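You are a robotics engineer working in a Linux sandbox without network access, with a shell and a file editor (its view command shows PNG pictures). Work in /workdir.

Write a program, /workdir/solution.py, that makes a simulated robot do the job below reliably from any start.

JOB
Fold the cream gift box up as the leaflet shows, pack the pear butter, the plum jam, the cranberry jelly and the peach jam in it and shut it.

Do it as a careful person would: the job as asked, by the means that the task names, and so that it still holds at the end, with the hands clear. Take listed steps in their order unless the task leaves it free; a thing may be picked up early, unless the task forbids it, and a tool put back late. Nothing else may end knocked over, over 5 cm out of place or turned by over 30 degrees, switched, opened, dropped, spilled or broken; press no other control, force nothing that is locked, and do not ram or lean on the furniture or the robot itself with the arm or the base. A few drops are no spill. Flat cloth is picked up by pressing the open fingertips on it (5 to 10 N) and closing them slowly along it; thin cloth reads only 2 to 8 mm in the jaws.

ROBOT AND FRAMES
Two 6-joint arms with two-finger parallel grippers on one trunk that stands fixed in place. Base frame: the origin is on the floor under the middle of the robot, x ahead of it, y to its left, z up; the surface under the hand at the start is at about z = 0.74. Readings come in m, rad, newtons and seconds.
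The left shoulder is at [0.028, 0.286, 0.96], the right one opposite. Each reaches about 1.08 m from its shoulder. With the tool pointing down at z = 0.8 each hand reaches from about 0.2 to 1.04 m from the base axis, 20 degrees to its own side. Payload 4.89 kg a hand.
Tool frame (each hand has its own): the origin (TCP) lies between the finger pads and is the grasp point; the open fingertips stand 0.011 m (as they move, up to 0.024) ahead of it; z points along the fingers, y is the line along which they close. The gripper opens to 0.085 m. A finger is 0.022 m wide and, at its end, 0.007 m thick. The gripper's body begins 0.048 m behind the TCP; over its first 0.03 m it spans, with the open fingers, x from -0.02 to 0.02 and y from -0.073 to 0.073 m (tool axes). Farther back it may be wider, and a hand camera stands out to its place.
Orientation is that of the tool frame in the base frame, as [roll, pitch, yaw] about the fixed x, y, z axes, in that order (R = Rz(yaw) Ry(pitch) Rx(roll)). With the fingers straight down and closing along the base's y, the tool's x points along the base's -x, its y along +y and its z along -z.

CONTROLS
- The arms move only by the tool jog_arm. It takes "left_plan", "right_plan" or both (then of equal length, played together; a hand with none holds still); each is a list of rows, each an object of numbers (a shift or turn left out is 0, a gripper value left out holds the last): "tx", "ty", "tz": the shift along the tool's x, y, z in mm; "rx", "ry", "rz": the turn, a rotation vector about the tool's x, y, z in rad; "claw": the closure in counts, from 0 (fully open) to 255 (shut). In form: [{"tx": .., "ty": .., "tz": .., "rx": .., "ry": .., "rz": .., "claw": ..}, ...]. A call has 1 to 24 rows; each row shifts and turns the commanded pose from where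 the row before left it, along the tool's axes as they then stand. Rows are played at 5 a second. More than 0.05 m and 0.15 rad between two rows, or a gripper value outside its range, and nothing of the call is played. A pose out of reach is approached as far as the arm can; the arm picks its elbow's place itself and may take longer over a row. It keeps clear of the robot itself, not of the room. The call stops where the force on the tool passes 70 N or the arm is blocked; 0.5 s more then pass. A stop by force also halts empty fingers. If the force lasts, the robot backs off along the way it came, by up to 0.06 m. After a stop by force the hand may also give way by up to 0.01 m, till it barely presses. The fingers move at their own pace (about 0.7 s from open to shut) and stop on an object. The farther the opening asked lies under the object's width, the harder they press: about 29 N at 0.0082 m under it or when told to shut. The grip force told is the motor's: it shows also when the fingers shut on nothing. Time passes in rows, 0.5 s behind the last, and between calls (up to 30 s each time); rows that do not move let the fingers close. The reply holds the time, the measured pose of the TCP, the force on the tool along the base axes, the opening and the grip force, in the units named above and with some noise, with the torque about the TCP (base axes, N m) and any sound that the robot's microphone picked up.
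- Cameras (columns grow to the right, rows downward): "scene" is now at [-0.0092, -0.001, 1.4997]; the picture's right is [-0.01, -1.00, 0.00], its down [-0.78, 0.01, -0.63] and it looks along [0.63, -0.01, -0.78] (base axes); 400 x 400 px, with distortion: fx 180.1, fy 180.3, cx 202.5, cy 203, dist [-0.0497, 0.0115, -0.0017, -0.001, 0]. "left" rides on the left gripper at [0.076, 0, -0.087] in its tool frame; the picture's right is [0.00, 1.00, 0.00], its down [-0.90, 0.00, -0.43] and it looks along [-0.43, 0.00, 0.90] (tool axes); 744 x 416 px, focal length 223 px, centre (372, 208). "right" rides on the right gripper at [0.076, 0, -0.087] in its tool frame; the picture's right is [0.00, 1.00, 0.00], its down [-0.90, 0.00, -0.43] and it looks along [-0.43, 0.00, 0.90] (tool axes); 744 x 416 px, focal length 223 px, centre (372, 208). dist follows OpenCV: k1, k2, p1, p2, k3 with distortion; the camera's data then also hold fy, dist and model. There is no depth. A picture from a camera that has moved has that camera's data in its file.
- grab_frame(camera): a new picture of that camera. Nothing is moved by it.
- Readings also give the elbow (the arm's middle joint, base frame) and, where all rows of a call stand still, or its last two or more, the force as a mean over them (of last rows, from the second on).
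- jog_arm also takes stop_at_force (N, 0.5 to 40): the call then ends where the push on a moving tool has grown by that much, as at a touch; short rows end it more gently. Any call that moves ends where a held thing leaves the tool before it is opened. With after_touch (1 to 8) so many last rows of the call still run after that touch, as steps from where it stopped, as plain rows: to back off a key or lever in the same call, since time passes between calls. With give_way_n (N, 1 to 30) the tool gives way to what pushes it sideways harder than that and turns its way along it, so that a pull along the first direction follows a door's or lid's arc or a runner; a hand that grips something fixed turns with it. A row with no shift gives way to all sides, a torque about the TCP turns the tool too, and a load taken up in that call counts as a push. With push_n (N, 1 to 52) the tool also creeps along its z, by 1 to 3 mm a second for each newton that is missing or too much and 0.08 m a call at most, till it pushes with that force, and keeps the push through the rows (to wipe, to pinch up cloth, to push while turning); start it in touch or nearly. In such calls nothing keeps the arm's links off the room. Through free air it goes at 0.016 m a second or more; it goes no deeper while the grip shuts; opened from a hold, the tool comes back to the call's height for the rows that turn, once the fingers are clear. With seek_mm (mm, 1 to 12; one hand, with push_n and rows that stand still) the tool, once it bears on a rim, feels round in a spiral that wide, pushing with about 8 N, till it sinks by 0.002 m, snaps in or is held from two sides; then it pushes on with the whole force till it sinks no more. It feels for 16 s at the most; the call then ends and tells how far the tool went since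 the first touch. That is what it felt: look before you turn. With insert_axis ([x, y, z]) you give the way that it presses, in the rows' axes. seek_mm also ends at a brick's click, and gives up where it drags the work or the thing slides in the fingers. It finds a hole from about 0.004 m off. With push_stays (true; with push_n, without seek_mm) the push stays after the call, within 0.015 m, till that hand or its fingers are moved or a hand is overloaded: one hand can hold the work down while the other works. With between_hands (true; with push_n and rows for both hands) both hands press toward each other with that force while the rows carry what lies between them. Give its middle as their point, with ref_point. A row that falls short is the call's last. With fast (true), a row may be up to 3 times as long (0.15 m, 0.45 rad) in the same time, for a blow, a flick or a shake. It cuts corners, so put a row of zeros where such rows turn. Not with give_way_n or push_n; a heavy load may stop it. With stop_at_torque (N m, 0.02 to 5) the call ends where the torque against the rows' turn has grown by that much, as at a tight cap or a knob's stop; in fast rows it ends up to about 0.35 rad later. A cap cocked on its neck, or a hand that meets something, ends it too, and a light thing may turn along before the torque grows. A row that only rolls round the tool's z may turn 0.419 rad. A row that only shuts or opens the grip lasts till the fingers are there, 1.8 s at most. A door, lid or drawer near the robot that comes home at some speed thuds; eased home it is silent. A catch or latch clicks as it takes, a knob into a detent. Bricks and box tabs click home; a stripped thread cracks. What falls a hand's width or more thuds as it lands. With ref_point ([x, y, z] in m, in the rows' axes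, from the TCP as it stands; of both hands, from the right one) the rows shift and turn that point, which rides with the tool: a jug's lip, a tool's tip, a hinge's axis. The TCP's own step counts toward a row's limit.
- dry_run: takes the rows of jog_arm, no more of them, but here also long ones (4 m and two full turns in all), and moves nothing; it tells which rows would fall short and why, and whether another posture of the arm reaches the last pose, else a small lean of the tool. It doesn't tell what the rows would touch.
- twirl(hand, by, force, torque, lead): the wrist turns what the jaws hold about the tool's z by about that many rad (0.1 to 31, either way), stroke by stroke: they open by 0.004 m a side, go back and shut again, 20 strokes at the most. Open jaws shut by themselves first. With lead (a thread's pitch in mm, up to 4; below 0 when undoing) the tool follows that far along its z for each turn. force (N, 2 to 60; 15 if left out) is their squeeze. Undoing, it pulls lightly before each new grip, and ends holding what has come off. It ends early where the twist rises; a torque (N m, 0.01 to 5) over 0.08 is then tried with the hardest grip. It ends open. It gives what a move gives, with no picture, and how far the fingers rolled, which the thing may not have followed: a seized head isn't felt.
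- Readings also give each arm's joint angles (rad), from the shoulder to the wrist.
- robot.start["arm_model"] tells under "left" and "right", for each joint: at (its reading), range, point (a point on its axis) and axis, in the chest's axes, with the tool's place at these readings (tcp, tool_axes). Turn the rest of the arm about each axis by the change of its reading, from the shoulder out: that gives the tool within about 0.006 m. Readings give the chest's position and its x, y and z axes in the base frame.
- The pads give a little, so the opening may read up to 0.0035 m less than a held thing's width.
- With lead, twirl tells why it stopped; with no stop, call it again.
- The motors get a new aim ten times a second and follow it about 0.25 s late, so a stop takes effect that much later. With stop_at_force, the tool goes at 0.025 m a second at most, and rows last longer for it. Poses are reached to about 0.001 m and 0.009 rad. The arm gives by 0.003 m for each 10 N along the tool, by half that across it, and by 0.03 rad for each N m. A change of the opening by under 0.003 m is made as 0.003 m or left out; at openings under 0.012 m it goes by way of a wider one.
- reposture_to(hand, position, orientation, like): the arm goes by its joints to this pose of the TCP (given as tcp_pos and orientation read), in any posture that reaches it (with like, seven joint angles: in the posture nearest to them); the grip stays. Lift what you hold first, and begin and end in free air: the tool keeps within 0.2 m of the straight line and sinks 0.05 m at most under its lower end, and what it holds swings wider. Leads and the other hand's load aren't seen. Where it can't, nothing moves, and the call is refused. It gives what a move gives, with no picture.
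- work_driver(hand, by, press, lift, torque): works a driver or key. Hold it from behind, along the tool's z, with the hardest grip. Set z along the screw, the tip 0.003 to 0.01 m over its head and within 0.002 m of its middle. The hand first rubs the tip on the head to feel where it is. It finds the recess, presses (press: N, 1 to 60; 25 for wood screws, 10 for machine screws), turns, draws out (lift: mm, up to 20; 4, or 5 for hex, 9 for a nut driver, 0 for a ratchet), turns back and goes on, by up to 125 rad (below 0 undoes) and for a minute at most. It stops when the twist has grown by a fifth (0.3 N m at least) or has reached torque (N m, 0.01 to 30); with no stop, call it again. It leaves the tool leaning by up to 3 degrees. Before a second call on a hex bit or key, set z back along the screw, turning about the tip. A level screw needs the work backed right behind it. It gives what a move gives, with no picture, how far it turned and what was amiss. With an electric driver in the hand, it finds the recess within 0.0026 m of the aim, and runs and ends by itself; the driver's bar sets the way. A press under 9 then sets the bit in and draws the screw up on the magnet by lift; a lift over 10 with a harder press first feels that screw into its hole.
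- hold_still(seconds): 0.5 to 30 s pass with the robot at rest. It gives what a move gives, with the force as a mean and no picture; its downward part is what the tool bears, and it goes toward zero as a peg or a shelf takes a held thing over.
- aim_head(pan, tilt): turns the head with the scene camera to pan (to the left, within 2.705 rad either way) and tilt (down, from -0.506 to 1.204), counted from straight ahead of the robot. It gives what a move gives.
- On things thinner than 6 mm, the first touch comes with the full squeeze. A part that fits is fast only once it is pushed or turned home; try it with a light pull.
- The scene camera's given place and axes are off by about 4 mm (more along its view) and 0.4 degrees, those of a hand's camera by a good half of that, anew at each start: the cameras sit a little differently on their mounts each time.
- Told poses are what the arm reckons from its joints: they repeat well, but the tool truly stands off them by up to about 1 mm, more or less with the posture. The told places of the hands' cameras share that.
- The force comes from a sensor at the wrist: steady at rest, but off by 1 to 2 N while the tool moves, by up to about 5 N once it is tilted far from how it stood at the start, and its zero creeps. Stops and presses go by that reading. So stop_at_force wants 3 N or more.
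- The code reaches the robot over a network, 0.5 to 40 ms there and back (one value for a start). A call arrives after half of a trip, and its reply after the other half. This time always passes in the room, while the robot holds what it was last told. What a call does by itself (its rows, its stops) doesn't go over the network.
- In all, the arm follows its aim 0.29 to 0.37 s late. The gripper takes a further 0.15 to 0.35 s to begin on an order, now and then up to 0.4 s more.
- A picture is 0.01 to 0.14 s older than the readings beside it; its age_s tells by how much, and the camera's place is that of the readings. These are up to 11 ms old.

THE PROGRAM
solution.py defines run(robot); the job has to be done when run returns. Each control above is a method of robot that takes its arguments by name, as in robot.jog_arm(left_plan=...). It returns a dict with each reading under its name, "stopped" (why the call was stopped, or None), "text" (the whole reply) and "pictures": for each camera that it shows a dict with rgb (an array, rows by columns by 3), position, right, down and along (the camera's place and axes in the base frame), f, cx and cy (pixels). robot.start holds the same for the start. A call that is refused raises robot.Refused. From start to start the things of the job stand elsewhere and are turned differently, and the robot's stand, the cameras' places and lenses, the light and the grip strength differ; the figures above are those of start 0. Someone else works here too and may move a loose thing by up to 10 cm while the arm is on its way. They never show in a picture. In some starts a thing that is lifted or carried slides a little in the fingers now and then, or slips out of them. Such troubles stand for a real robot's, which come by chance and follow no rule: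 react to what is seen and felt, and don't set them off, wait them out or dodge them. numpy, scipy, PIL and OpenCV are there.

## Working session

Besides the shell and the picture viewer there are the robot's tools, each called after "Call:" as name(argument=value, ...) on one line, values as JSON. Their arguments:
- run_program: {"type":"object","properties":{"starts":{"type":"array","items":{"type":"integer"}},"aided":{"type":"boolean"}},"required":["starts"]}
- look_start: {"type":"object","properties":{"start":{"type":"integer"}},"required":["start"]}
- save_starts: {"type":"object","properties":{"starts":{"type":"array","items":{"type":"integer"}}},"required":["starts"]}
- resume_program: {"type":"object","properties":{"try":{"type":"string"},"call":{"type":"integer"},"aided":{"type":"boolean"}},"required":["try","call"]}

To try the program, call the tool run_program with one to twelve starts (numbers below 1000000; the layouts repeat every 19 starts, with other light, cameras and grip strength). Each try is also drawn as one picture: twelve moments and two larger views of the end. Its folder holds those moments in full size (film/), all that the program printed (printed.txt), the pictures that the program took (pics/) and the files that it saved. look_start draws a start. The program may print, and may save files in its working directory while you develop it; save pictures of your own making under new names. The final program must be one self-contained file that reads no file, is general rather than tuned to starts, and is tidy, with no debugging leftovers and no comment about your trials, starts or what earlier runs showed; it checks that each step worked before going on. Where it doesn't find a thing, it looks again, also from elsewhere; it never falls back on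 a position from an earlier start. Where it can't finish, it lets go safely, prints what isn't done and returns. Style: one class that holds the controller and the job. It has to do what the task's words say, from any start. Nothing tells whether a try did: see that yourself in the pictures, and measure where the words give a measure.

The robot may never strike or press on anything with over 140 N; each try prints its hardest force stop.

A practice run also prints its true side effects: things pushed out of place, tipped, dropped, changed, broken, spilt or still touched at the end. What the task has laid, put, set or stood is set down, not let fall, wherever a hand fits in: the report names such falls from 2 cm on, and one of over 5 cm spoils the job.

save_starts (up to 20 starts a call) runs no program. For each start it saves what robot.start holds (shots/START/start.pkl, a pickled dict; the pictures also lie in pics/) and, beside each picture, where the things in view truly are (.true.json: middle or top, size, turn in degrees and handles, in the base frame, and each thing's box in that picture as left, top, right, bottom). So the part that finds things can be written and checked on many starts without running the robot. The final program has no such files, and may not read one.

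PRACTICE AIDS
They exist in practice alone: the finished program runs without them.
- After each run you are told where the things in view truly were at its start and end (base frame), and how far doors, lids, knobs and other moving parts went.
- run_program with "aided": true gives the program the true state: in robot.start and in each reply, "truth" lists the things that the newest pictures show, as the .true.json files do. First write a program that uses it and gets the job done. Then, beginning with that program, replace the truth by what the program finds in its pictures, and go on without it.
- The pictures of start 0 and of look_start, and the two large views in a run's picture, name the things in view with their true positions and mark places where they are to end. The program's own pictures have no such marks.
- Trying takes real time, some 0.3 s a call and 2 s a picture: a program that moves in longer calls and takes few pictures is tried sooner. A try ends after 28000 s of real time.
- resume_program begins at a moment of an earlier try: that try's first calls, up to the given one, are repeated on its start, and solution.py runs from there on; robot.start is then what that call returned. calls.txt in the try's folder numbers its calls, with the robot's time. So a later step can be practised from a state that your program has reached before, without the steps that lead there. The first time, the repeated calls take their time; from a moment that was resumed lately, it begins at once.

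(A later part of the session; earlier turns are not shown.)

View /workdir/view/a.png

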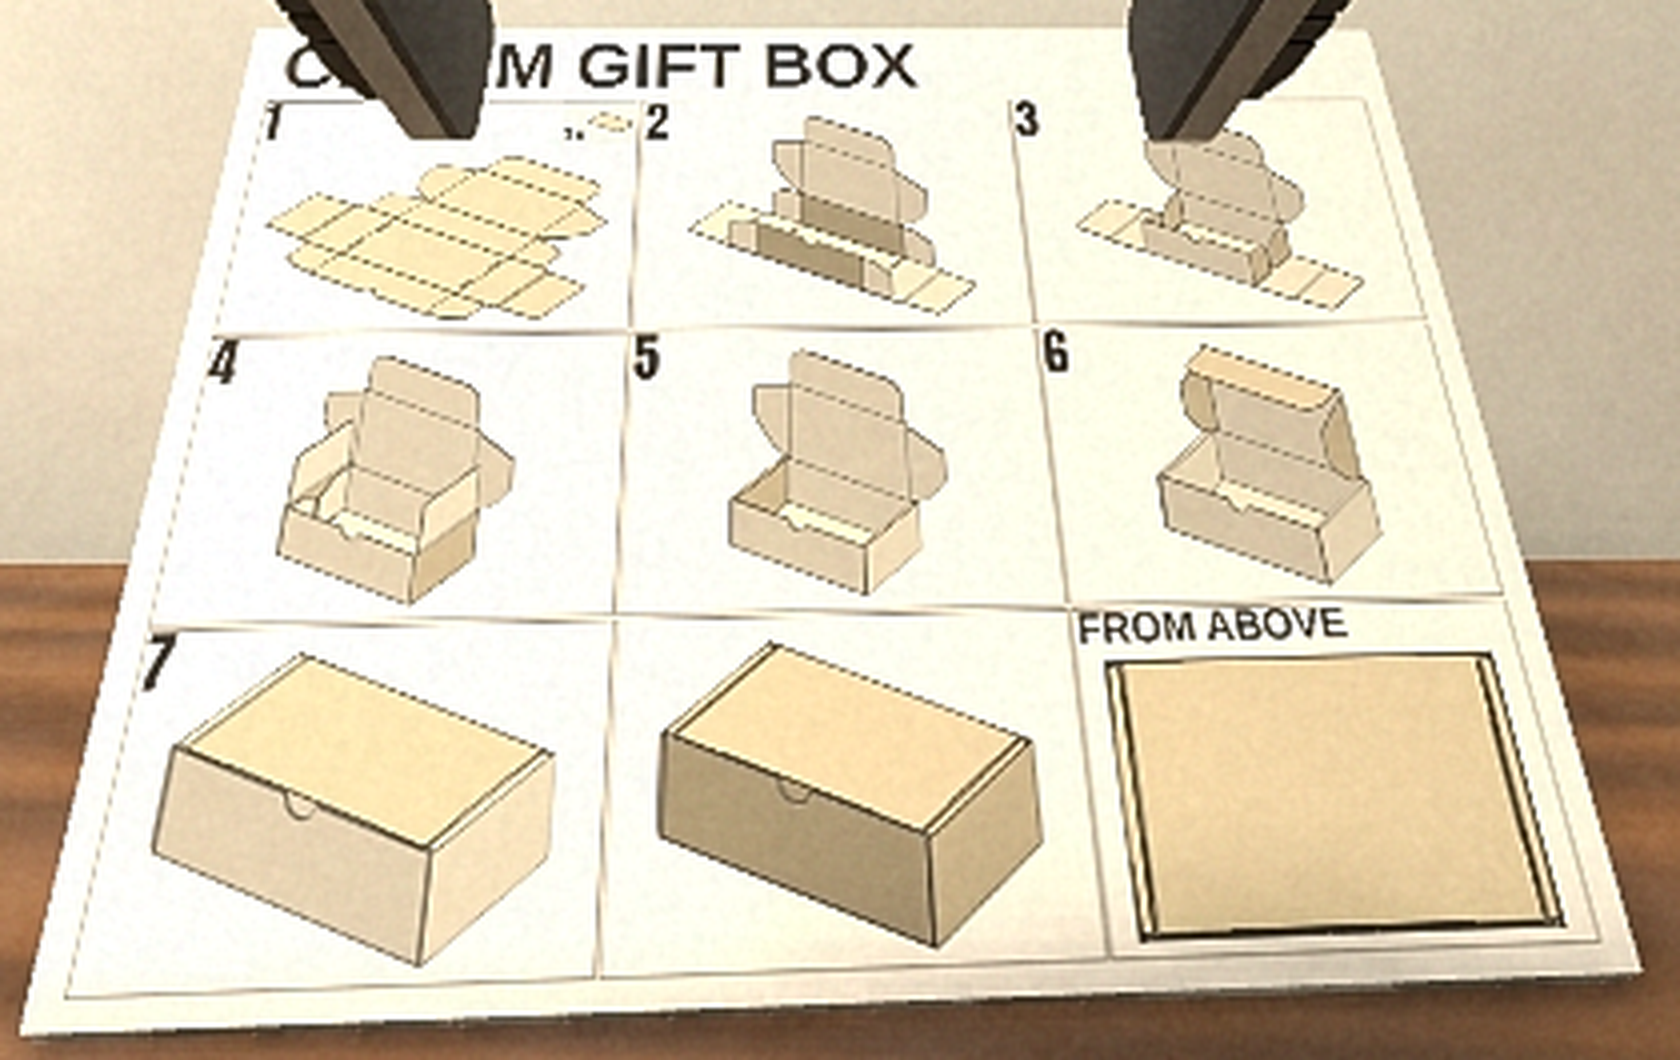

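View /workdir/view/b.png

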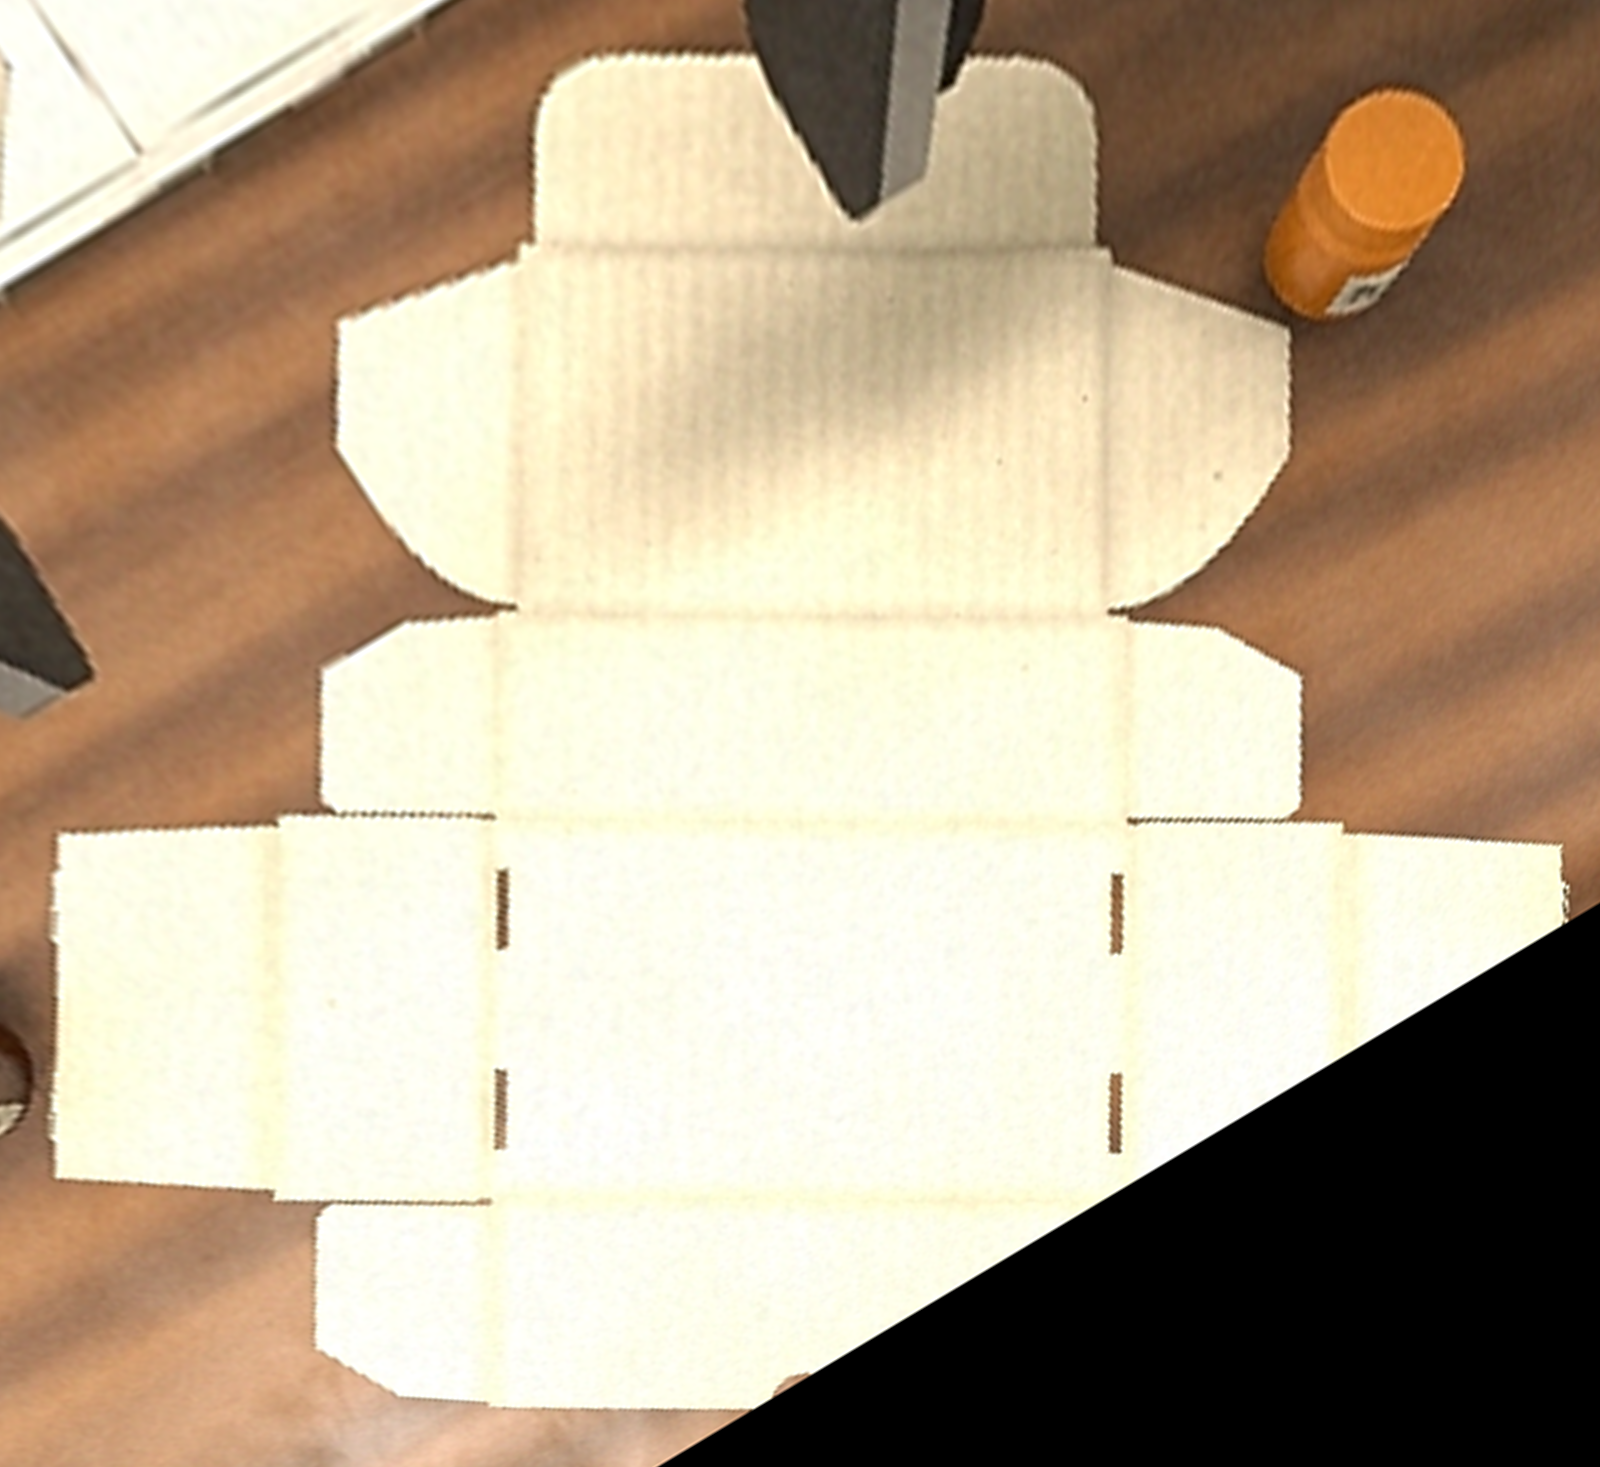

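```bash
cd /workdir; cat > lib.py <<'EOF'
import numpy as np, cv2
from scipy.spatial.transform import Rotation as Rot
np.set_printoptions(precision=1,suppress=True,linewidth=200)
H=('left','right')
def unit(v):
    v=np.asarray(v,float); return v/np.linalg.norm(v)
def axes(z,y=None,x=None):
    z=unit(z)
    if y is not None:
        y=np.asarray(y,float); y=unit(y-z*(y@z)); x=np.cross(y,z)
    else:
        x=np.asarray(x,float); x=unit(x-z*(x@z)); y=np.cross(z,x)
    return Rot.from_matrix(np.stack([x,y,z],1))
def rot(ax,deg): return Rot.from_rotvec(unit(ax)*np.radians(deg))
class Ctl:
    def __init__(s,robot):
        s.robot=robot; s.r=robot.start; s.cmd={}; s.T={}; s.n=0
        s.claw={h:0 if s.r[h+'_finger_gap']>0.08 else 255 if s.r[h+'_finger_gap']<0.003 else None for h in H}
        for h in H: s.sync(h)
        s.take(s.r); s.n=0
        s.o=np.zeros(3); s.B=Rot.identity()
    def take(s,r):
        s.n+=1
        if 'left_tcp_pos' in r: s.r=r
        for t in r.get('truth',[]) if not isinstance(r.get('truth'),dict) else r['truth']['things']: s.T[t['name'].replace('cream gift box ','')]=t
        return r
    def meas(s,h): return np.array(s.r[h+'_tcp_pos']),Rot.from_euler('xyz',s.r[h+'_orientation'])
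    def sync(s,h): s.cmd[h]=s.meas(h)
    def frame(s,x,y,yaw): s.o=np.array([x,y,0.74]); s.B=Rot.from_euler('z',yaw,degrees=True)
    def frame_truth(s):
        t=s.T['cream gift box']; yaw=t['yaw']
        s.frame(t['centre'][0],t['centre'][1],yaw); print('frame',t)
    def W(s,p): return s.o+s.B.apply(np.asarray(p,float)/1000)
    def L(s,P): return s.B.inv().apply(np.asarray(P)-s.o)*1000
    def pose(s,p,R,ref=(0,0,24)):
        Rw=s.B*R
        return s.W(p)-Rw.apply(np.array(ref)/1000),Rw
    def tip(s,h,ref=(0,0,24)):
        p,R=s.meas(h); return s.L(p+R.apply(np.array(ref)/1000))
    def run(s,left=None,right=None,step=0.04,turn=0.13,hold=0,**kw):
        """lists of (p,R[,claw]) in the base frame, equal length"""
        paths={h:w for h,w in (('left',left),('right',right)) if w}
        cur={h:s.cmd[h] for h in paths}; rows={h:[] for h in paths}; poses={h:[] for h in paths}
        for i in range(max(len(w) for w in paths.values())):
            tg={h:w[min(i,len(w)-1)] for h,w in paths.items()}
            n=int(max(max(np.linalg.norm(tg[h][0]-cur[h][0])/step,(cur[h][1].inv()*tg[h][1]).magnitude()/turn) for h in paths)-1e-9)+1
            for h in paths:
                p0,R0=cur[h]; p,R=tg[h][:2]; rv=(R0.inv()*R).as_rotvec()
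                for k in range(n):
                    d=(R0*Rot.from_rotvec(rv*k/n)).inv().apply((p-p0)/n)*1000
                    row=dict(tx=d[0],ty=d[1],tz=d[2],rx=rv[0]/n,ry=rv[1]/n,rz=rv[2]/n)
                    if len(tg[h])>2 and tg[h][2] is not None: row['claw']=tg[h][2]; s.claw[h]=tg[h][2]
                    rows[h].append({a:float(b) for a,b in row.items()}); poses[h].append((p0+(p-p0)*(k+1)/n,R0*Rot.from_rotvec(rv*(k+1)/n)))
                cur[h]=(p,R)
        for h in paths:
            rows[h]+=[{'tx':0}]*hold; poses[h]+=[cur[h]]*hold
        N=len(rows[h])
        for k in range(0,N,24):
            r=s.take(s.robot.jog_arm(**{h+'_plan':rows[h][k:k+24] for h in paths},**kw))
            for h in paths: s.cmd[h]=poses[h][min(k+24,N)-1]
            if r['stopped']:
                print('  STOP',r['stopped'])
                for h in paths: s.sync(h)
                return r['stopped']
        if 'push_n' in kw:
            for h in paths: s.sync(h)
    def grab(s,c): return s.take(s.robot.grab_frame(camera=c))['pictures'][c]
    def ang(s): return ' '.join(f"{''.join(w[0] for w in n.split())}={t['now']:.0f}" for n,t in sorted(s.T.items()) if 'now' in t and abs(t['now'])>0.6)
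    def log(s,tag,hs=H):
        o=f'[{s.n}] {tag}'
        for h in hs:
            p,R=s.meas(h)
            o+=f" | {h[0]} tip{s.tip(h)} err{s.B.inv().apply(p-s.cmd[h][0])*1000} F{s.B.inv().apply(s.r[h+'_force'])} g{s.r[h+'_finger_gap']*1000:.1f}"
        b=s.T.get('cream gift box')
        print(o,'|',s.ang(),'| box',s.L(b['centre']) if b else '',b['yaw'] if b else '',b.get('tilt') if b else '')
        if 'sound' in s.r['text'] or 'click' in s.r['text']: print('   SOUND',[l for l in s.r['text'].split('\n') if 'sound' in l or 'click' in l])
DOWN=axes((0,0,-1),x=(0,-1,0))
EOF
cat > mk.sh <<'EOF'
#!/bin/bash
cat /workdir/lib.py "$@" > /workdir/solution.py
EOF
chmod +x mk.sh; mkdir -p exp
cat > exp/e1.py <<'EOF'
def run(robot):
    c=Ctl(robot); c.frame_truth()
    RL=rot((0,1,0),-35)*DOWN
    c.run(left=[c.pose((-60,0,60),RL)+(255,)],right=[c.pose((50,-135,60),DOWN)+(255,)])
    c.grab('right'); c.grab('scene'); c.log('above')
    c.run(left=[c.pose((-60,0,15),RL)],right=[c.pose((50,-137,8),DOWN)]); c.log('near')
    c.run(right=[c.pose((50,-137,-5),DOWN)],step=0.001,stop_at_force=4); c.log('touch'); print(c.r['text'])
    z=c.tip('right')[2]
    c.run(right=[c.cmd['right']],hold=3); c.log('hold')
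    c.run(right=[c.pose((50,-137,z+1),DOWN)],hold=3); c.log('up1')
    c.run(left=[c.cmd['left']],hold=10,push_n=12,push_stays=True); c.log('press'); print(c.r['text'])
    for v in (-133,-132,-131,-130,-129.5,-129,-128.5):
        c.run(right=[c.pose((50,v,z+1),DOWN)],hold=2); c.log(f'v{v}')
    c.grab('right'); c.log('pic')
    for a in (3,6,10,15,20,25,30):
        t=np.radians(a)
        c.run(right=[c.pose((50,-56-11-61.5*np.cos(t),z+1+61.5*np.sin(t)),DOWN)],hold=2); c.log(f'a{a}')
    c.grab('right'); c.grab('left'); c.log('pic')
EOF
./mk.sh exp/e1.py
```

```text
(no output)
```

Call:
run_program(starts=[9], aided=true)

```text
start 9: the program ran to its end; ended at 30 s after 25 calls; force stops 0; side effects: gift mailer is still touched; picture: runs/003_start9/film.png
truly, at the start (base frame, m): cream gift box middle [0.714, -0.012, 0.741], turned -94.0 degrees; pear butter middle [0.808, 0.287, 0.758], turned -96.0 degrees; cream gift box inside top [0.718, -0.013, 0.742], turned -94.0 degrees; plum jam middle [0.698, 0.325, 0.758], turned 41.0 degrees; cranberry jelly middle [0.938, -0.223, 0.758], turned 78.0 degrees; peach jam middle [0.758, -0.276, 0.758], turned 95.0 degrees; cream gift box left front ear middle [0.636, 0.111, 0.741], turned to -0.0 degrees (shut 90.0, open 0.0); cream gift box left inner wall middle [0.726, 0.18, 0.741], turned to 0.0 degrees (shut 90.0, open 0.0); cream gift box right inner wall middle [0.702, -0.205, 0.741], turned to 0.0 degrees (shut 90.0, open 0.0); cream gift box left wall top middle [0.724, 0.148, 0.741], turned to 0.0 degrees (shut 90.0, open 0.0); cream gift box right wall top middle [0.704, -0.172, 0.741], turned to 0.0 degrees (shut 90.0, open 0.0); cream gift box left outer wall middle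 [0.722, 0.114, 0.741], turned to -0.0 degrees (shut 90.0, open 0.0); cream gift box right front ear middle [0.621, -0.125, 0.741], turned to -0.0 degrees (shut 90.0, open 0.0); cream gift box right outer wall middle [0.706, -0.139, 0.741], turned to -0.0 degrees (shut 90.0, open 0.0); cream gift box front wall middle [0.627, -0.007, 0.741], turned to 0.0 degrees (shut 90.0, open 0.0); cream gift box right back ear middle [0.792, -0.136, 0.741], turned to 0.0 degrees (shut 90.0, open 0.0)
truly, at the end (base frame, m): cream gift box middle [0.715, -0.015, 0.741], turned -93.0 degrees; pear butter middle [0.808, 0.287, 0.758], turned -96.0 degrees; cream gift box inside top [0.719, -0.016, 0.742], turned -93.0 degrees; plum jam middle [0.698, 0.325, 0.758], turned 41.0 degrees; cranberry jelly middle [0.938, -0.223, 0.758], turned 78.0 degrees; peach jam middle [0.758, -0.276, 0.758], turned 95.0 degrees; cream gift box left outer wall middle [0.723, 0.111, 0.741], turned to 0.0 degrees (shut 90.0, open 0.0); cream gift box front wall middle [0.628, -0.01, 0.741], turned to 0.0 degrees (shut 90.0, open 0.0); cream gift box left wall top middle [0.725, 0.145, 0.741], turned to -0.0 degrees (shut 90.0, open 0.0); cream gift box right front ear middle [0.623, -0.128, 0.741], turned to -0.0 degrees (shut 90.0, open 0.0); cream gift box left back ear middle [0.807, 0.097, 0.741], turned to 0.0 degrees (shut 90.0, open 0.0); cream gift box left front ear middle [0.637, 0.108, 0.741], turned to 0.0 degrees (shut 90.0, open 0.0); cream gift box back wall middle [0.802, -0.021, 0.741], turned to 0.0 degrees (shut 90.0, open 0.0); cream gift box left inner wall middle [0.727, 0.177, 0.741], turned to -0.0 degrees (shut 90.0, open 0.0); cream gift box right outer wall middle [0.707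, -0.142, 0.741], turned to 0.0 degrees (shut 90.0, open 0.0); cream gift box right wall top middle [0.705, -0.175, 0.741], turned to -0.0 degrees (shut 90.0, open 0.0)
truly, parts that move: cream gift box left front ear turns from 90 (shut) to 0 (open) degrees: -0 at the start, -0 to -0 on the way, 0 at the end; cream gift box left inner wall turns from 90 (shut) to 0 (open) degrees: 0 at the start, 0 to 0 on the way, -0 at the end; cream gift box right inner wall turns from 90 (shut) to 0 (open) degrees: 0 at the start, 0 to 0 on the way, 0 at the end; cream gift box left wall top turns from 90 (shut) to 0 (open) degrees: 0 at the start, 0 to 0 on the way, -0 at the end; cream gift box right wall top turns from 90 (shut) to 0 (open) degrees: 0 at the start, 0 to 0 on the way, -0 at the end; cream gift box left outer wall turns from 90 (shut) to 0 (open) degrees: -0 at the start, -0 to -0 on the way, 0 at the end; cream gift box right front ear turns from 90 (shut) to 0 (open) degrees: -0 at the start, -0 to -0 on the way, -0 at the end; cream gift box right outer wall turns from 90 (shut) to 0 (open) degrees: -0 at the start, -0 to -0 on the way, 0 at the end
5   2.8] err[0.3 0.1 0. ] F[-5.4 -1.6 10.5] g0.0 | r tip[  50.3 -131.7    0.5] err[ 0.3 -0.7 -0.1] F[ 0.  -0.3  0.1] g0.0 |  | box [2.9 1.2 1. ] -93.0 0
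[12] v-130 | l tip[-49.2   0.5   2.8] err[0.4 0.1 0. ] F[-5.  -1.4 10.1] g0.0 | r tip[  50.1 -129.9    0.9] err[0.1 0.1 0.3] F[ 0.1 -0.4  0. ] g0.0 |  | box [2.9 1.2 1. ] -93.0 0
[13] v-129.5 | l tip[-49.2   0.5   2.8] err[0.4 0.1 0. ] F[-4.7 -1.3 10. ] g0.0 | r tip[  50.  -129.9    1. ] err[-0.  -0.4  0.4] F[ 0.1 -0.2  0. ] g0.0 |  | box [2.9 1.2 1. ] -93.0 0
[14] v-129 | l tip[-49.1   0.5   2.8] err[0.5 0.1 0. ] F[-4.9 -1.4 10.3] g0.0 | r tip[  50.  -129.3    0.9] err[-0.1 -0.3  0.3] F[ 0.1 -0.3 -0.1] g0.0 |  | box [2.9 1.2 1. ] -93.0 0
[15] v-128.5 | l tip[-49.1   0.5   2.8] err[0.5 0.1 0. ] F[-4.7 -1.1 10. ] g0.0 | r tip[  50.  -129.3    0.9] err[-0.1 -0.8  0.3] F[ 0.2 -0.3 -0.2] g0.0 |  | box [2.9 1.2 1. ] -93.0 0
[16] pic | l tip[-49.1   0.5   2.8] err[0.5 0.1 0. ] F[-4.7 -1.1 10. ] g0.0 | r tip[  50.  -129.3    0.9] err[-0.1 -0.8  0.3] F[ 0.2 -0.3 -0.2] g0.0 |  | box [2.9 1.2 1. ] -93.0 0
[17] a3 | l tip[-49.3   0.7   2.8] err[0.3 0.3 0. ] F[-5.6 -2.5 11.6] g0.0 | r tip[  49.9 -128.8    3.9] err[-0.1 -0.4  0.1] F[ 0.2 -0.4 -0.3] g0.0 |  | box [2.9 1.2 1. ] -93.0 0
[18] a6 | l tip[-49.3   0.7   2.8] err[0.3 0.3 0. ] F[-5.9 -2.2 11.6] g0.0 | r tip[  49.8 -129.1    7.2] err[-0.2 -1.   0.2] F[ 0.1 -0.2 -0.5] g0.0 |  | box [2.9 1.2 1. ] -93.0 0
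[19] a10 | l tip[-49.2   0.7   2.8] err[0.4 0.3 0. ] F[-5.7 -2.2 12.5] g0.0 | r tip[  49.4 -128.    11.5] err[-0.6 -0.5  0.2] F[ 0.2 -0.1 -0.6] g0.0 |  | box [2.9 1.2 1. ] -93.0 0
[20] a15 | l tip[-49.2   0.7   2.8] err[0.4 0.3 0. ] F[-5.3 -2.5 12.1] g0.0 | r tip[  50.2 -126.5   16.8] err[ 0.1 -0.1  0.3] F[ 0.5  0.  -0.4] g0.0 |  | box [2.9 1.2 1. ] -93.0 0
[21] a20 | l tip[-49.1   0.7   2.8] err[0.5 0.3 0. ] F[-5.3 -2.4 11.8] g0.0 | r tip[  50.2 -125.2   22. ] err[ 0.2 -0.4  0.4] F[ 0.1 -0.4 -0.5] g0.0 |  | box [2.9 1.2 1. ] -93.0 0
[22] a25 | l tip[-49.    0.7   2.8] err[0.6 0.3 0. ] F[-5.1 -2.4 12. ] g0.0 | r tip[  49.7 -122.8   27.4] err[-0.3 -0.1  0.8] F[ 0.1 -0.2 -0.6] g0.0 |  | box [2.9 1.2 1. ] -93.0 0
[23] a30 | l tip[-49.    0.8   2.8] err[0.6 0.4 0. ] F[-5.4 -2.8 12.1] g0.0 | r tip[  50.4 -120.4   31.4] err[ 0.4 -0.2  0. ] F[-0.2 -0.3 -0.5] g0.0 |  | box [2.9 1.2 1. ] -93.0 0
[25] pic | l tip[-49.    0.8   2.8] err[0.6 0.4 0. ] F[-5.4 -2.8 12.1] g0.0 | r tip[  50.4 -120.4   31.4] err[ 0.4 -0.2  0. ] F[-0.2 -0.3 -0.5] g0.0 |  | box [2.9 1.2 1. ] -93.0 0
```

```bash
cd /workdir; cat runs/003_start9/printed.txt | cut -c1-220 | grep -v -e joint -e elbow -e chest| head -48; ls runs/003_start9/film runs/003_start9/pics
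```

```text
frame {'name': 'cream gift box', 'centre': [0.714, -0.012, 0.741], 'size': [0.191, 0.112, 0.002], 'yaw': -94.0, 'tilt': 0, 'foot_top_z': [0.74, 0.742]}
[3] above | l tip[-60.1   0.   60. ] err[-0.   0.2  0. ] F[-1.4 -0.3 -0.5] g0.0 | r tip[  49.4 -134.8   60.8] err[-0.7  0.1  0.8] F[ 0.5 -0.1  0.1] g0.0 |  | box [0. 0. 1.] -94.0 0
[4] near | l tip[-60.   -0.3  15.5] err[ 0.  -0.2  0.4] F[-0.7 -0.2 -0.7] g0.0 | r tip[  49.7 -137.     8.3] err[-0.3 -0.1  0.3] F[-0.2  0.2  0.2] g0.0 |  | box [0. 0. 1.] -94.0 0
  STOP stopped in row 12 (right hand): the force on the tool changed by as much as was asked; the commanded pose now lies on the row's line, as far along as the tool got
[5] touch | l tip[-60.   -0.1  15.1] err[-0.  -0.   0.1] F[-0.6 -0.8 -0.4] g0.0 | r tip[  50.1 -137.    -0.4] err[0. 0. 0.] F[-0.   0.1  0.5] g0.0 |  | box [0. 0. 1.] -94.0 0
t: 6.3
left_tcp_pos: [0.7191, 0.0616, 0.7748]
left_orientation: [-2.531, -0.002, 3.07]
left_force: [-0.8, 0.7, -0.4]
left_moment: [-0.08, -0.08, 0.11]
left_finger_gap: 0.0
left_grip_force: 24.0
right_tcp_pos: [0.5738, -0.0524, 0.7636]
right_orientation: [-3.141, 0.002, 3.075]
right_force: [0.1, 0.0, 0.5]
right_moment: [0.01, 0.0, 0.0]
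right_finger_gap: 0.0
right_grip_force: 24.5
head pan, tilt: [0.002, 0.771]
stopped in row 12 (right hand): the force on the tool changed by as much as was asked; the commanded pose now lies on the row's line, as far along as the tool got
[6] hold | l tip[-60.   -0.1  15.1] err[-0.  -0.   0.1] F[-0.6 -0.8 -0.8] g0.0 | r tip[  50.1 -137.    -0.4] err[0. 0. 0.] F[-0.1 -0.1  0.2] g0.0 |  | box [0. 0. 1.] -94.0 0
[7] up1 | l tip[-60.   -0.1  15.1] err[-0.  -0.   0.1] F[-0.5 -0.7 -0.3] g0.0 | r tip[  50.  -137.     0.8] err[-0.  -0.   0.2] F[0.2 0.1 0. ] g0.0 |  | box [0. 0. 1.] -94.0 0
[8] press | l tip[-49.6   0.4   2.8] err[0. 0. 0.] F[-5.3 -1.7  9.9] g0.0 | r tip[  50.  -137.2    0.9] err[-0.  -0.2  0.3] F[ 0.1  0.1 -0.1] g0.0 |  | box [2.9 1.2 1. ] -93.0 0
t: 12.1
left_tcp_pos: [0.7188, 0.0512, 0.7624]
left_orientation: [-2.529, 0.002, 3.07]
left_force: [-1.3, 5.4, 9.9]
left_mean force: [-1.25, 3.85, 6.52]
left_still pressing with: 12
left_moment: [-0.13, -0.02, 0.08]
left_finger_gap: 0.0
left_grip_force: 23.8
right_tcp_pos: [0.5736, -0.0523, 0.7649]
right_orientation: [3.142, 0.002, 3.067]
right_force: [0.1, -0.1, -0.1]
right_mean force: [-0.04, -0.15, -0.04]
right_moment: [0.02, 0.03, -0.01]
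right_finger_gap: 0.0
right_grip_force: 23.9
head pan, tilt: [0.002, 0.771]
[9] v-133 | l tip[-49.5   0.5   2.7] err[ 0.1  0.1 -0.1] F[-6.1 -2.  10.6] g0.0 | r tip[  49.4 -133.1    1.3] err[-0.6 -0.2  0.7] F[-0.1 -0.5 -0.4] g0.0 |  | box [2.9 1.2 1. ] -93.0 0
[10] v-132 | l tip[-49.3   0.5   2.8] err[0.3 0.1 0. ] F[-5.4 -1.8 10.2] g0.0 | r tip[  50.5 -132.5    0.4] err[ 0.5 -0.5 -0.2] F[ 0.1 -0.4 -0.1] g0.0 |  | box [2.9 1.2 1. ] -93.0 0
[11] v-131 | l tip[-49.3   0.5   2.8] err[0.3 0.1 0. ] F[-5.4 -1.6 10.5] g0.0 | r tip[  50.3 -131.7    0.5] err[ 0.3 -0.7 -0.1] F[ 0.  -0.3  0.1] g0.0 |  | box [2.9 1.2 1. ] -93.0 0
[12] v-130 | l tip[-49.2   0.5   2.8] err[0.4 0.1 0. ] F[-5.  -1.4 10.1] g0.0 | r tip[  50.1 -129.9    0.9] err[0.1 0.1 0.3] F[ 0.1 -0.4  0. ] g0.0 |  | box [2.9 1.2 1. ] -93.0 0
[13] v-129.5 | l tip[-49.2   0.5   2.8] err[0.4 0.1 0. ] F[-4.7 -1.3 10. ] g0.0 | r tip[  50.  -129.9    1. ] err[-0.  -0.4  0.4] F[ 0.1 -0.2  0. ] g0.0 |  | box [2.9 1.2 1. ] -93.0 0
[14] v-129 | l tip[-49.1   0.5   2.8] err[0.5 0.1 0. ] F[-4.9 -1.4 10.3] g0.0 | r tip[  50.  -129.3    0.9] err[-0.1 -0.3  0.3] F[ 0.1 -0.3 -0.1] g0.0 |  | box [2.9 1.2 1. ] -93.0 0
[15] v-128.5 | l tip[-49.1   0.5   2.8] err[0.5 0.1 0. ] F[-4.7 -1.1 10. ] g0.0 | r tip[  50.  -129.3    0.9] err[-0.1 -0.8  0.3] F[ 0.2 -0.3 -0.2] g0.0 |  | box [2.9 1.2 1. ] -93.0 0
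[16] pic | l tip[-49.1   0.5   2.8] err[0.5 0.1 0. ] F[-4.7 -1.1 10. ] g0.0 | r tip[  50.  -129.3    0.9] err[-0.1 -0.8  0.3] F[ 0.2 -0.3 -0.2] g0.0 |  | box [2.9 1.2 1. ] -93.0 0
runs/003_start9/film:
00_0s.png
01_2s.png
02_2s.png
03_8s.png
04_13s.png
05_13s.png
06_18s.png
07_18s.png
08_23s.png
09_28s.png
10_28s.png
11_30s.png

runs/003_start9/pics:
000_left.json
000_left.png
000_right.json
000_right.png
000_scene.json
000_scene.png
002_right.json
002_right.png
003_scene.json
003_scene.png
019_right.json
019_right.png
029_right.json
029_right.png
030_left.json
030_left.png
```

View /workdir/runs/003_start9/film.png

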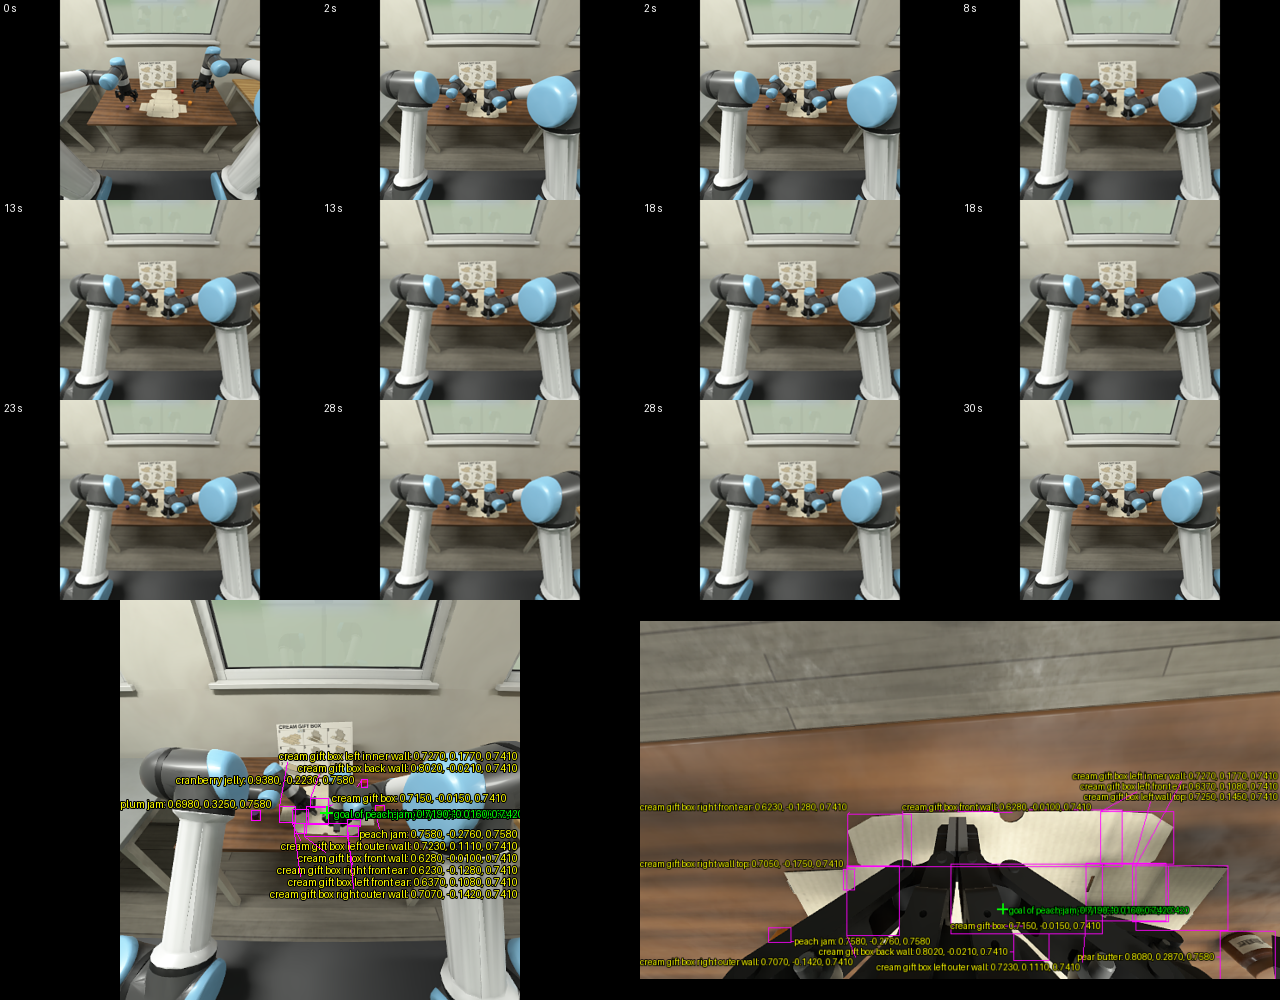

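```bash
cd /workdir; python3 - <<'EOF'
s=open('lib.py').read()
s=s.replace("""o+=f" | {h[0]} tip{s.tip(h)} err{s.B.inv().apply(p-s.cmd[h][0])*1000} F{s.B.inv().apply(s.r[h+'_force'])} g{s.r[h+'_finger_gap']*1000:.1f}\"""","""o+=f" | {h[0]} {f3(s.tip(h))} F {f3(s.B.inv().apply(s.r[h+'_force']))}"+(f" g{s.r[h+'_finger_gap']*1000:.1f}" if s.r[h+'_finger_gap']>0.0003 else '')""")
s=s.replace("print(o,'|',s.ang(),'| box',s.L(b['centre']) if b else '',b['yaw'] if b else '',b.get('tilt') if b else '')","print(o,'|',s.ang(),'| box',f3(s.L(b['centre']),0) if b else '',b['yaw'] if b else '',(b.get('tilt') or '') if b else '')")
s=s.replace("def rot(","def f3(v,k=1): return ','.join(f'{x:.{k}f}' for x in v)\ndef rot(")
s=s.replace("print('  STOP',r['stopped'])","print('  STOP',r['stopped'][:100])")
open('lib.py','w').write(s)
EOF
cat > exp/e1.py <<'EOF'
def run(robot):
    c=Ctl(robot); c.frame_truth()
    RL=rot((0,1,0),-35)*DOWN
    c.run(left=[c.pose((-60,0,60),RL)+(255,)],right=[c.pose((50,-135,60),DOWN)+(255,)])
    c.grab('right'); c.log('above')
    c.run(left=[c.pose((-60,0,10),RL)],right=[c.pose((50,-137,8),DOWN)]); c.log('near')
    c.run(right=[c.pose((50,-137,0.5),DOWN)],step=0.004,hold=2); c.log('touch')
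    z=0.5
    for w in (6,5,4,3,2):
        c.run(left=[c.pose((-60,0,w),RL)],hold=2); c.log('press')
    for v in (-131,-130,-129,-128,-127,-126,-125):
        c.run(right=[c.pose((50,v,z),DOWN)],hold=2); c.log(f'v{v}')
        if c.B.inv().apply(c.r['right_force'])[1]<-2.5: break
    L=-v-56-11
    for a in (3,6,10,15,20,25,30):
        t=np.radians(a)
        c.run(right=[c.pose((50,-56-11-L*np.cos(t),z+L*np.sin(t)),DOWN)],hold=2); c.log(f'a{a}')
    c.grab('right'); c.grab('left'); c.log('pic')
EOF
./mk.sh exp/e1.py
```

```text
(no output)
```

Call:
run_program(starts=[9], aided=true)

```text
start 9: the program ran to its end; ended at 29 s after 25 calls; force stops 0; side effects: gift mailer is still touched; picture: runs/004_start9/film.png
truly, at the start (base frame, m): cream gift box middle [0.714, -0.012, 0.741], turned -94.0 degrees; pear butter middle [0.808, 0.287, 0.758], turned -96.0 degrees; cream gift box inside top [0.718, -0.013, 0.742], turned -94.0 degrees; plum jam middle [0.698, 0.325, 0.758], turned 41.0 degrees; cranberry jelly middle [0.938, -0.223, 0.758], turned 78.0 degrees; peach jam middle [0.758, -0.276, 0.758], turned 95.0 degrees; cream gift box left front ear middle [0.636, 0.111, 0.741], turned to -0.0 degrees (shut 90.0, open 0.0); cream gift box left inner wall middle [0.726, 0.18, 0.741], turned to 0.0 degrees (shut 90.0, open 0.0); cream gift box right inner wall middle [0.702, -0.205, 0.741], turned to 0.0 degrees (shut 90.0, open 0.0); cream gift box left wall top middle [0.724, 0.148, 0.741], turned to 0.0 degrees (shut 90.0, open 0.0); cream gift box right wall top middle [0.704, -0.172, 0.741], turned to 0.0 degrees (shut 90.0, open 0.0); cream gift box left outer wall middle [0.722, 0.114, 0.741], turned to -0.0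 degrees (shut 90.0, open 0.0); cream gift box right front ear middle [0.621, -0.125, 0.741], turned to -0.0 degrees (shut 90.0, open 0.0); cream gift box right outer wall middle [0.706, -0.139, 0.741], turned to -0.0 degrees (shut 90.0, open 0.0); cream gift box front wall middle [0.627, -0.007, 0.741], turned to 0.0 degrees (shut 90.0, open 0.0); cream gift box right back ear middle [0.792, -0.136, 0.741], turned to 0.0 degrees (shut 90.0, open 0.0)
truly, at the end (base frame, m): cream gift box middle [0.716, -0.012, 0.741], turned -92.0 degrees; pear butter middle [0.808, 0.287, 0.758], turned -96.0 degrees; cream gift box inside top [0.72, -0.012, 0.742], turned -92.0 degrees; plum jam middle [0.698, 0.325, 0.758], turned 41.0 degrees; cranberry jelly middle [0.938, -0.223, 0.758], turned 78.0 degrees; peach jam middle [0.758, -0.276, 0.758], turned 95.0 degrees; cream gift box left outer wall middle [0.721, 0.115, 0.741], turned to 0.0 degrees (shut 90.0, open 0.0); cream gift box front wall middle [0.629, -0.009, 0.742], turned to 1.0 degrees (shut 90.0, open 0.0); cream gift box left wall top middle [0.722, 0.148, 0.741], turned to -0.0 degrees (shut 90.0, open 0.0); cream gift box right front ear middle [0.626, -0.127, 0.742], turned to 0.0 degrees (shut 90.0, open 0.0); cream gift box left back ear middle [0.806, 0.102, 0.741], turned to 0.0 degrees (shut 90.0, open 0.0); cream gift box left front ear middle [0.635, 0.109, 0.742], turned to 0.0 degrees (shut 90.0, open 0.0); cream gift box back wall middle [0.803, -0.016, 0.741], turned to 0.0 degrees (shut 90.0, open 0.0); cream gift box left inner wall middle [0.724, 0.181, 0.741], turned to -0.0 degrees (shut 90.0, open 0.0); cream gift box right outer wall middle [0.711, -0.139, 0.741], turned to -0.0 degrees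 (shut 90.0, open 0.0); cream gift box right wall top middle [0.71, -0.172, 0.741], turned to 0.0 degrees (shut 90.0, open 0.0)
truly, parts that move: cream gift box left front ear turns from 90 (shut) to 0 (open) degrees: -0 at the start, -0 to -0 on the way, 0 at the end; cream gift box left inner wall turns from 90 (shut) to 0 (open) degrees: 0 at the start, 0 to 0 on the way, -0 at the end; cream gift box right inner wall turns from 90 (shut) to 0 (open) degrees: 0 at the start, 0 to 0 on the way, 0 at the end; cream gift box left wall top turns from 90 (shut) to 0 (open) degrees: 0 at the start, 0 to 0 on the way, -0 at the end; cream gift box right wall top turns from 90 (shut) to 0 (open) degrees: 0 at the start, 0 to 0 on the way, 0 at the end; cream gift box left outer wall turns from 90 (shut) to 0 (open) degrees: -0 at the start, -0 to -0 on the way, 0 at the end; cream gift box right front ear turns from 90 (shut) to 0 (open) degrees: -0 at the start, -0 to -0 on the way, 0 at the end; cream gift box right outer wall turns from 90 (shut) to 0 (open) degrees: -0 at the start, -0 to -0 on the way, -0 at the end
714, -0.012, 0.741], 'size': [0.191, 0.112, 0.002], 'yaw': -94.0, 'tilt': 0, 'foot_top_z': [0.74, 0.742]}
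[2] above | l -60.1,0.0,60.0 F -1.4,-0.3,-0.5 | r 49.4,-134.8,60.8 F 0.5,-0.1,0.1 |  | box 0,0,1 -94.0 
[3] near | l -59.7,-0.7,10.3 F -1.3,-0.4,-0.3 | r 49.5,-136.9,8.6 F 0.2,0.1,0.0 |  | box 0,0,1 -94.0 
[4] touch | l -60.0,-0.6,10.2 F -0.9,-0.4,-0.4 | r 49.9,-137.1,0.3 F 0.0,-0.1,0.2 |  | box 0,0,1 -94.0 
[5] press | l -60.1,-0.8,6.1 F -1.0,-0.7,-0.4 | r 50.0,-137.1,0.4 F -0.1,-0.1,0.3 |  | box 0,0,1 -94.0 
[6] press | l -60.0,0.3,5.0 F -0.8,-1.1,-0.7 | r 50.0,-137.1,0.4 F -0.1,-0.1,0.1 |  | box 0,0,1 -94.0 
[7] press | l -60.0,-0.0,4.0 F -1.0,-0.3,-0.3 | r 50.0,-137.1,0.4 F -0.1,-0.2,0.2 |  | box 0,0,1 -94.0 
[8] press | l -60.1,0.1,3.8 F -0.4,-0.5,1.5 | r 50.0,-137.1,0.4 F 0.1,-0.1,0.2 |  | box 0,0,1 -94.0 
[9] press | l -60.3,-0.3,3.5 F -0.2,-1.4,4.3 | r 50.0,-137.2,0.4 F 0.0,-0.2,0.2 |  | box 0,0,1 -94.0 
[10] v-131 | l -60.2,-0.3,3.5 F -0.4,-1.5,4.3 | r 50.6,-131.1,0.7 F 0.2,-0.3,-0.3 |  | box 0,0,1 -94.0 
[11] v-130 | l -60.3,-0.3,3.5 F -0.4,-1.5,4.2 | r 50.5,-130.4,0.9 F 0.3,-0.4,-0.1 |  | box 0,0,1 -94.0 
[12] v-129 | l -60.2,-0.3,3.5 F -0.6,-1.3,4.1 | r 50.6,-129.3,0.9 F 0.1,-0.2,-0.1 |  | box 0,0,1 -94.0 
[13] v-128 | l -60.3,-0.3,3.5 F -0.5,-1.3,4.1 | r 50.5,-128.5,0.9 F 0.1,-1.2,-0.2 |  | box 0,0,1 -93.0 
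[14] v-127 | l -60.4,-0.0,3.5 F -0.7,-0.9,4.0 | r 50.4,-127.9,0.7 F 0.1,-1.4,-0.3 |  | box 0,0,1 -93.0 
[15] v-126 | l -60.5,0.3,3.4 F -0.8,0.8,4.1 | r 50.2,-126.2,1.0 F 0.0,-1.6,-0.1 |  | box -0,1,1 -93.0 
[16] v-125 | l -60.6,0.3,3.4 F -1.2,0.6,3.8 | r 50.4,-125.3,0.0 F 0.4,-2.0,-0.3 |  | box -0,2,1 -92.0 
[17] a3 | l -60.6,0.3,3.4 F -1.4,0.3,3.9 | r 50.5,-125.4,3.3 F 0.4,0.1,-0.2 | fw=1 | box -0,2,1 -92.0 
[18] a6 | l -60.6,0.3,3.4 F -0.9,0.3,4.1 | r 50.5,-124.3,6.4 F 0.4,-0.2,-0.4 | fw=1 | box -0,2,1 -92.0 
[19] a10 | l -60.5,0.3,3.4 F -0.8,0.3,3.8 | r 50.4,-124.5,10.6 F 0.1,-0.1,-0.6 | fw=1 | box -0,2,1 -92.0 
[20] a15 | l -60.5,0.3,3.4 F -0.9,0.4,4.1 | r 50.4,-123.4,15.7 F 0.1,-0.2,-0.7 | fw=1 | box -0,2,1 -92.0 
[21] a20 | l -60.5,0.3,3.4 F -0.8,0.6,4.0 | r 50.0,-121.9,20.4 F 0.0,-0.4,-0.8 | fw=1 | box -0,2,1 -92.0 
[22] a25 | l -60.5,0.3,3.4 F -0.9,-0.1,3.8 | r 50.0,-119.9,24.7 F 0.0,-0.4,-0.5 | fw=1 | box -0,2,1 -92.0 
[23] a30 | l -60.5,0.3,3.4 F -1.0,0.4,3.9 | r 49.9,-117.8,29.8 F 0.2,-0.2,-0.6 | fw=1 | box -0,2,1 -92.0 
[25] pic | l -60.5,0.3,3.4 F -1.0,0.4,3.9 | r 49.9,-117.8,29.8 F 0.2,-0.2,-0.6 | fw=1 | box -0,2,1 -92.0
```

```bash
cd /workdir; cat > exp/e1.py <<'EOF'
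def run(robot):
    c=Ctl(robot); c.frame_truth()
    RL=rot((0,1,0),-35)*axes((0,0,-1),x=(0,1,0))
    RL=rot((0,1,0),-35)*axes((0,0,-1),x=(1,0,0))
    O=(0,0,11)
    c.run(left=[c.pose((-50,0,60),RL,O)+(0,)],right=[c.pose((40,-145,60),DOWN)+(255,)])
    c.grab('right'); c.log('above')
    c.run(left=[c.pose((-50,0,12),RL,O)],right=[c.pose((40,-137,8),DOWN)]); c.log('near')
    z=0.3
    c.run(right=[c.pose((40,-137,z),DOWN)],step=0.004,hold=2); c.log('touch')
    for w in (8,6,4,2,1,0,-1):
        c.run(left=[c.pose((-50,0,w),RL,O)],hold=2); c.log('press')
        if c.r['left_force'][2]>20: break
    for v in (-130,-129,-128,-127,-126,-125):
        c.run(right=[c.pose((40,v,z),DOWN)],hold=2); c.log(f'v{v}')
        if c.B.inv().apply(c.r['right_force'])[1]<-5: break
    L=-v-56-11
    for a in (3,6,10,15,20,25,30):
        t=np.radians(a)
        c.run(right=[c.pose((40,-56-11-L*np.cos(t),z+L*np.sin(t)),DOWN)],hold=2); c.log(f'a{a}')
    c.grab('right'); c.grab('left'); c.log('pic')
EOF
./mk.sh exp/e1.py
```

```text
(no output)
```

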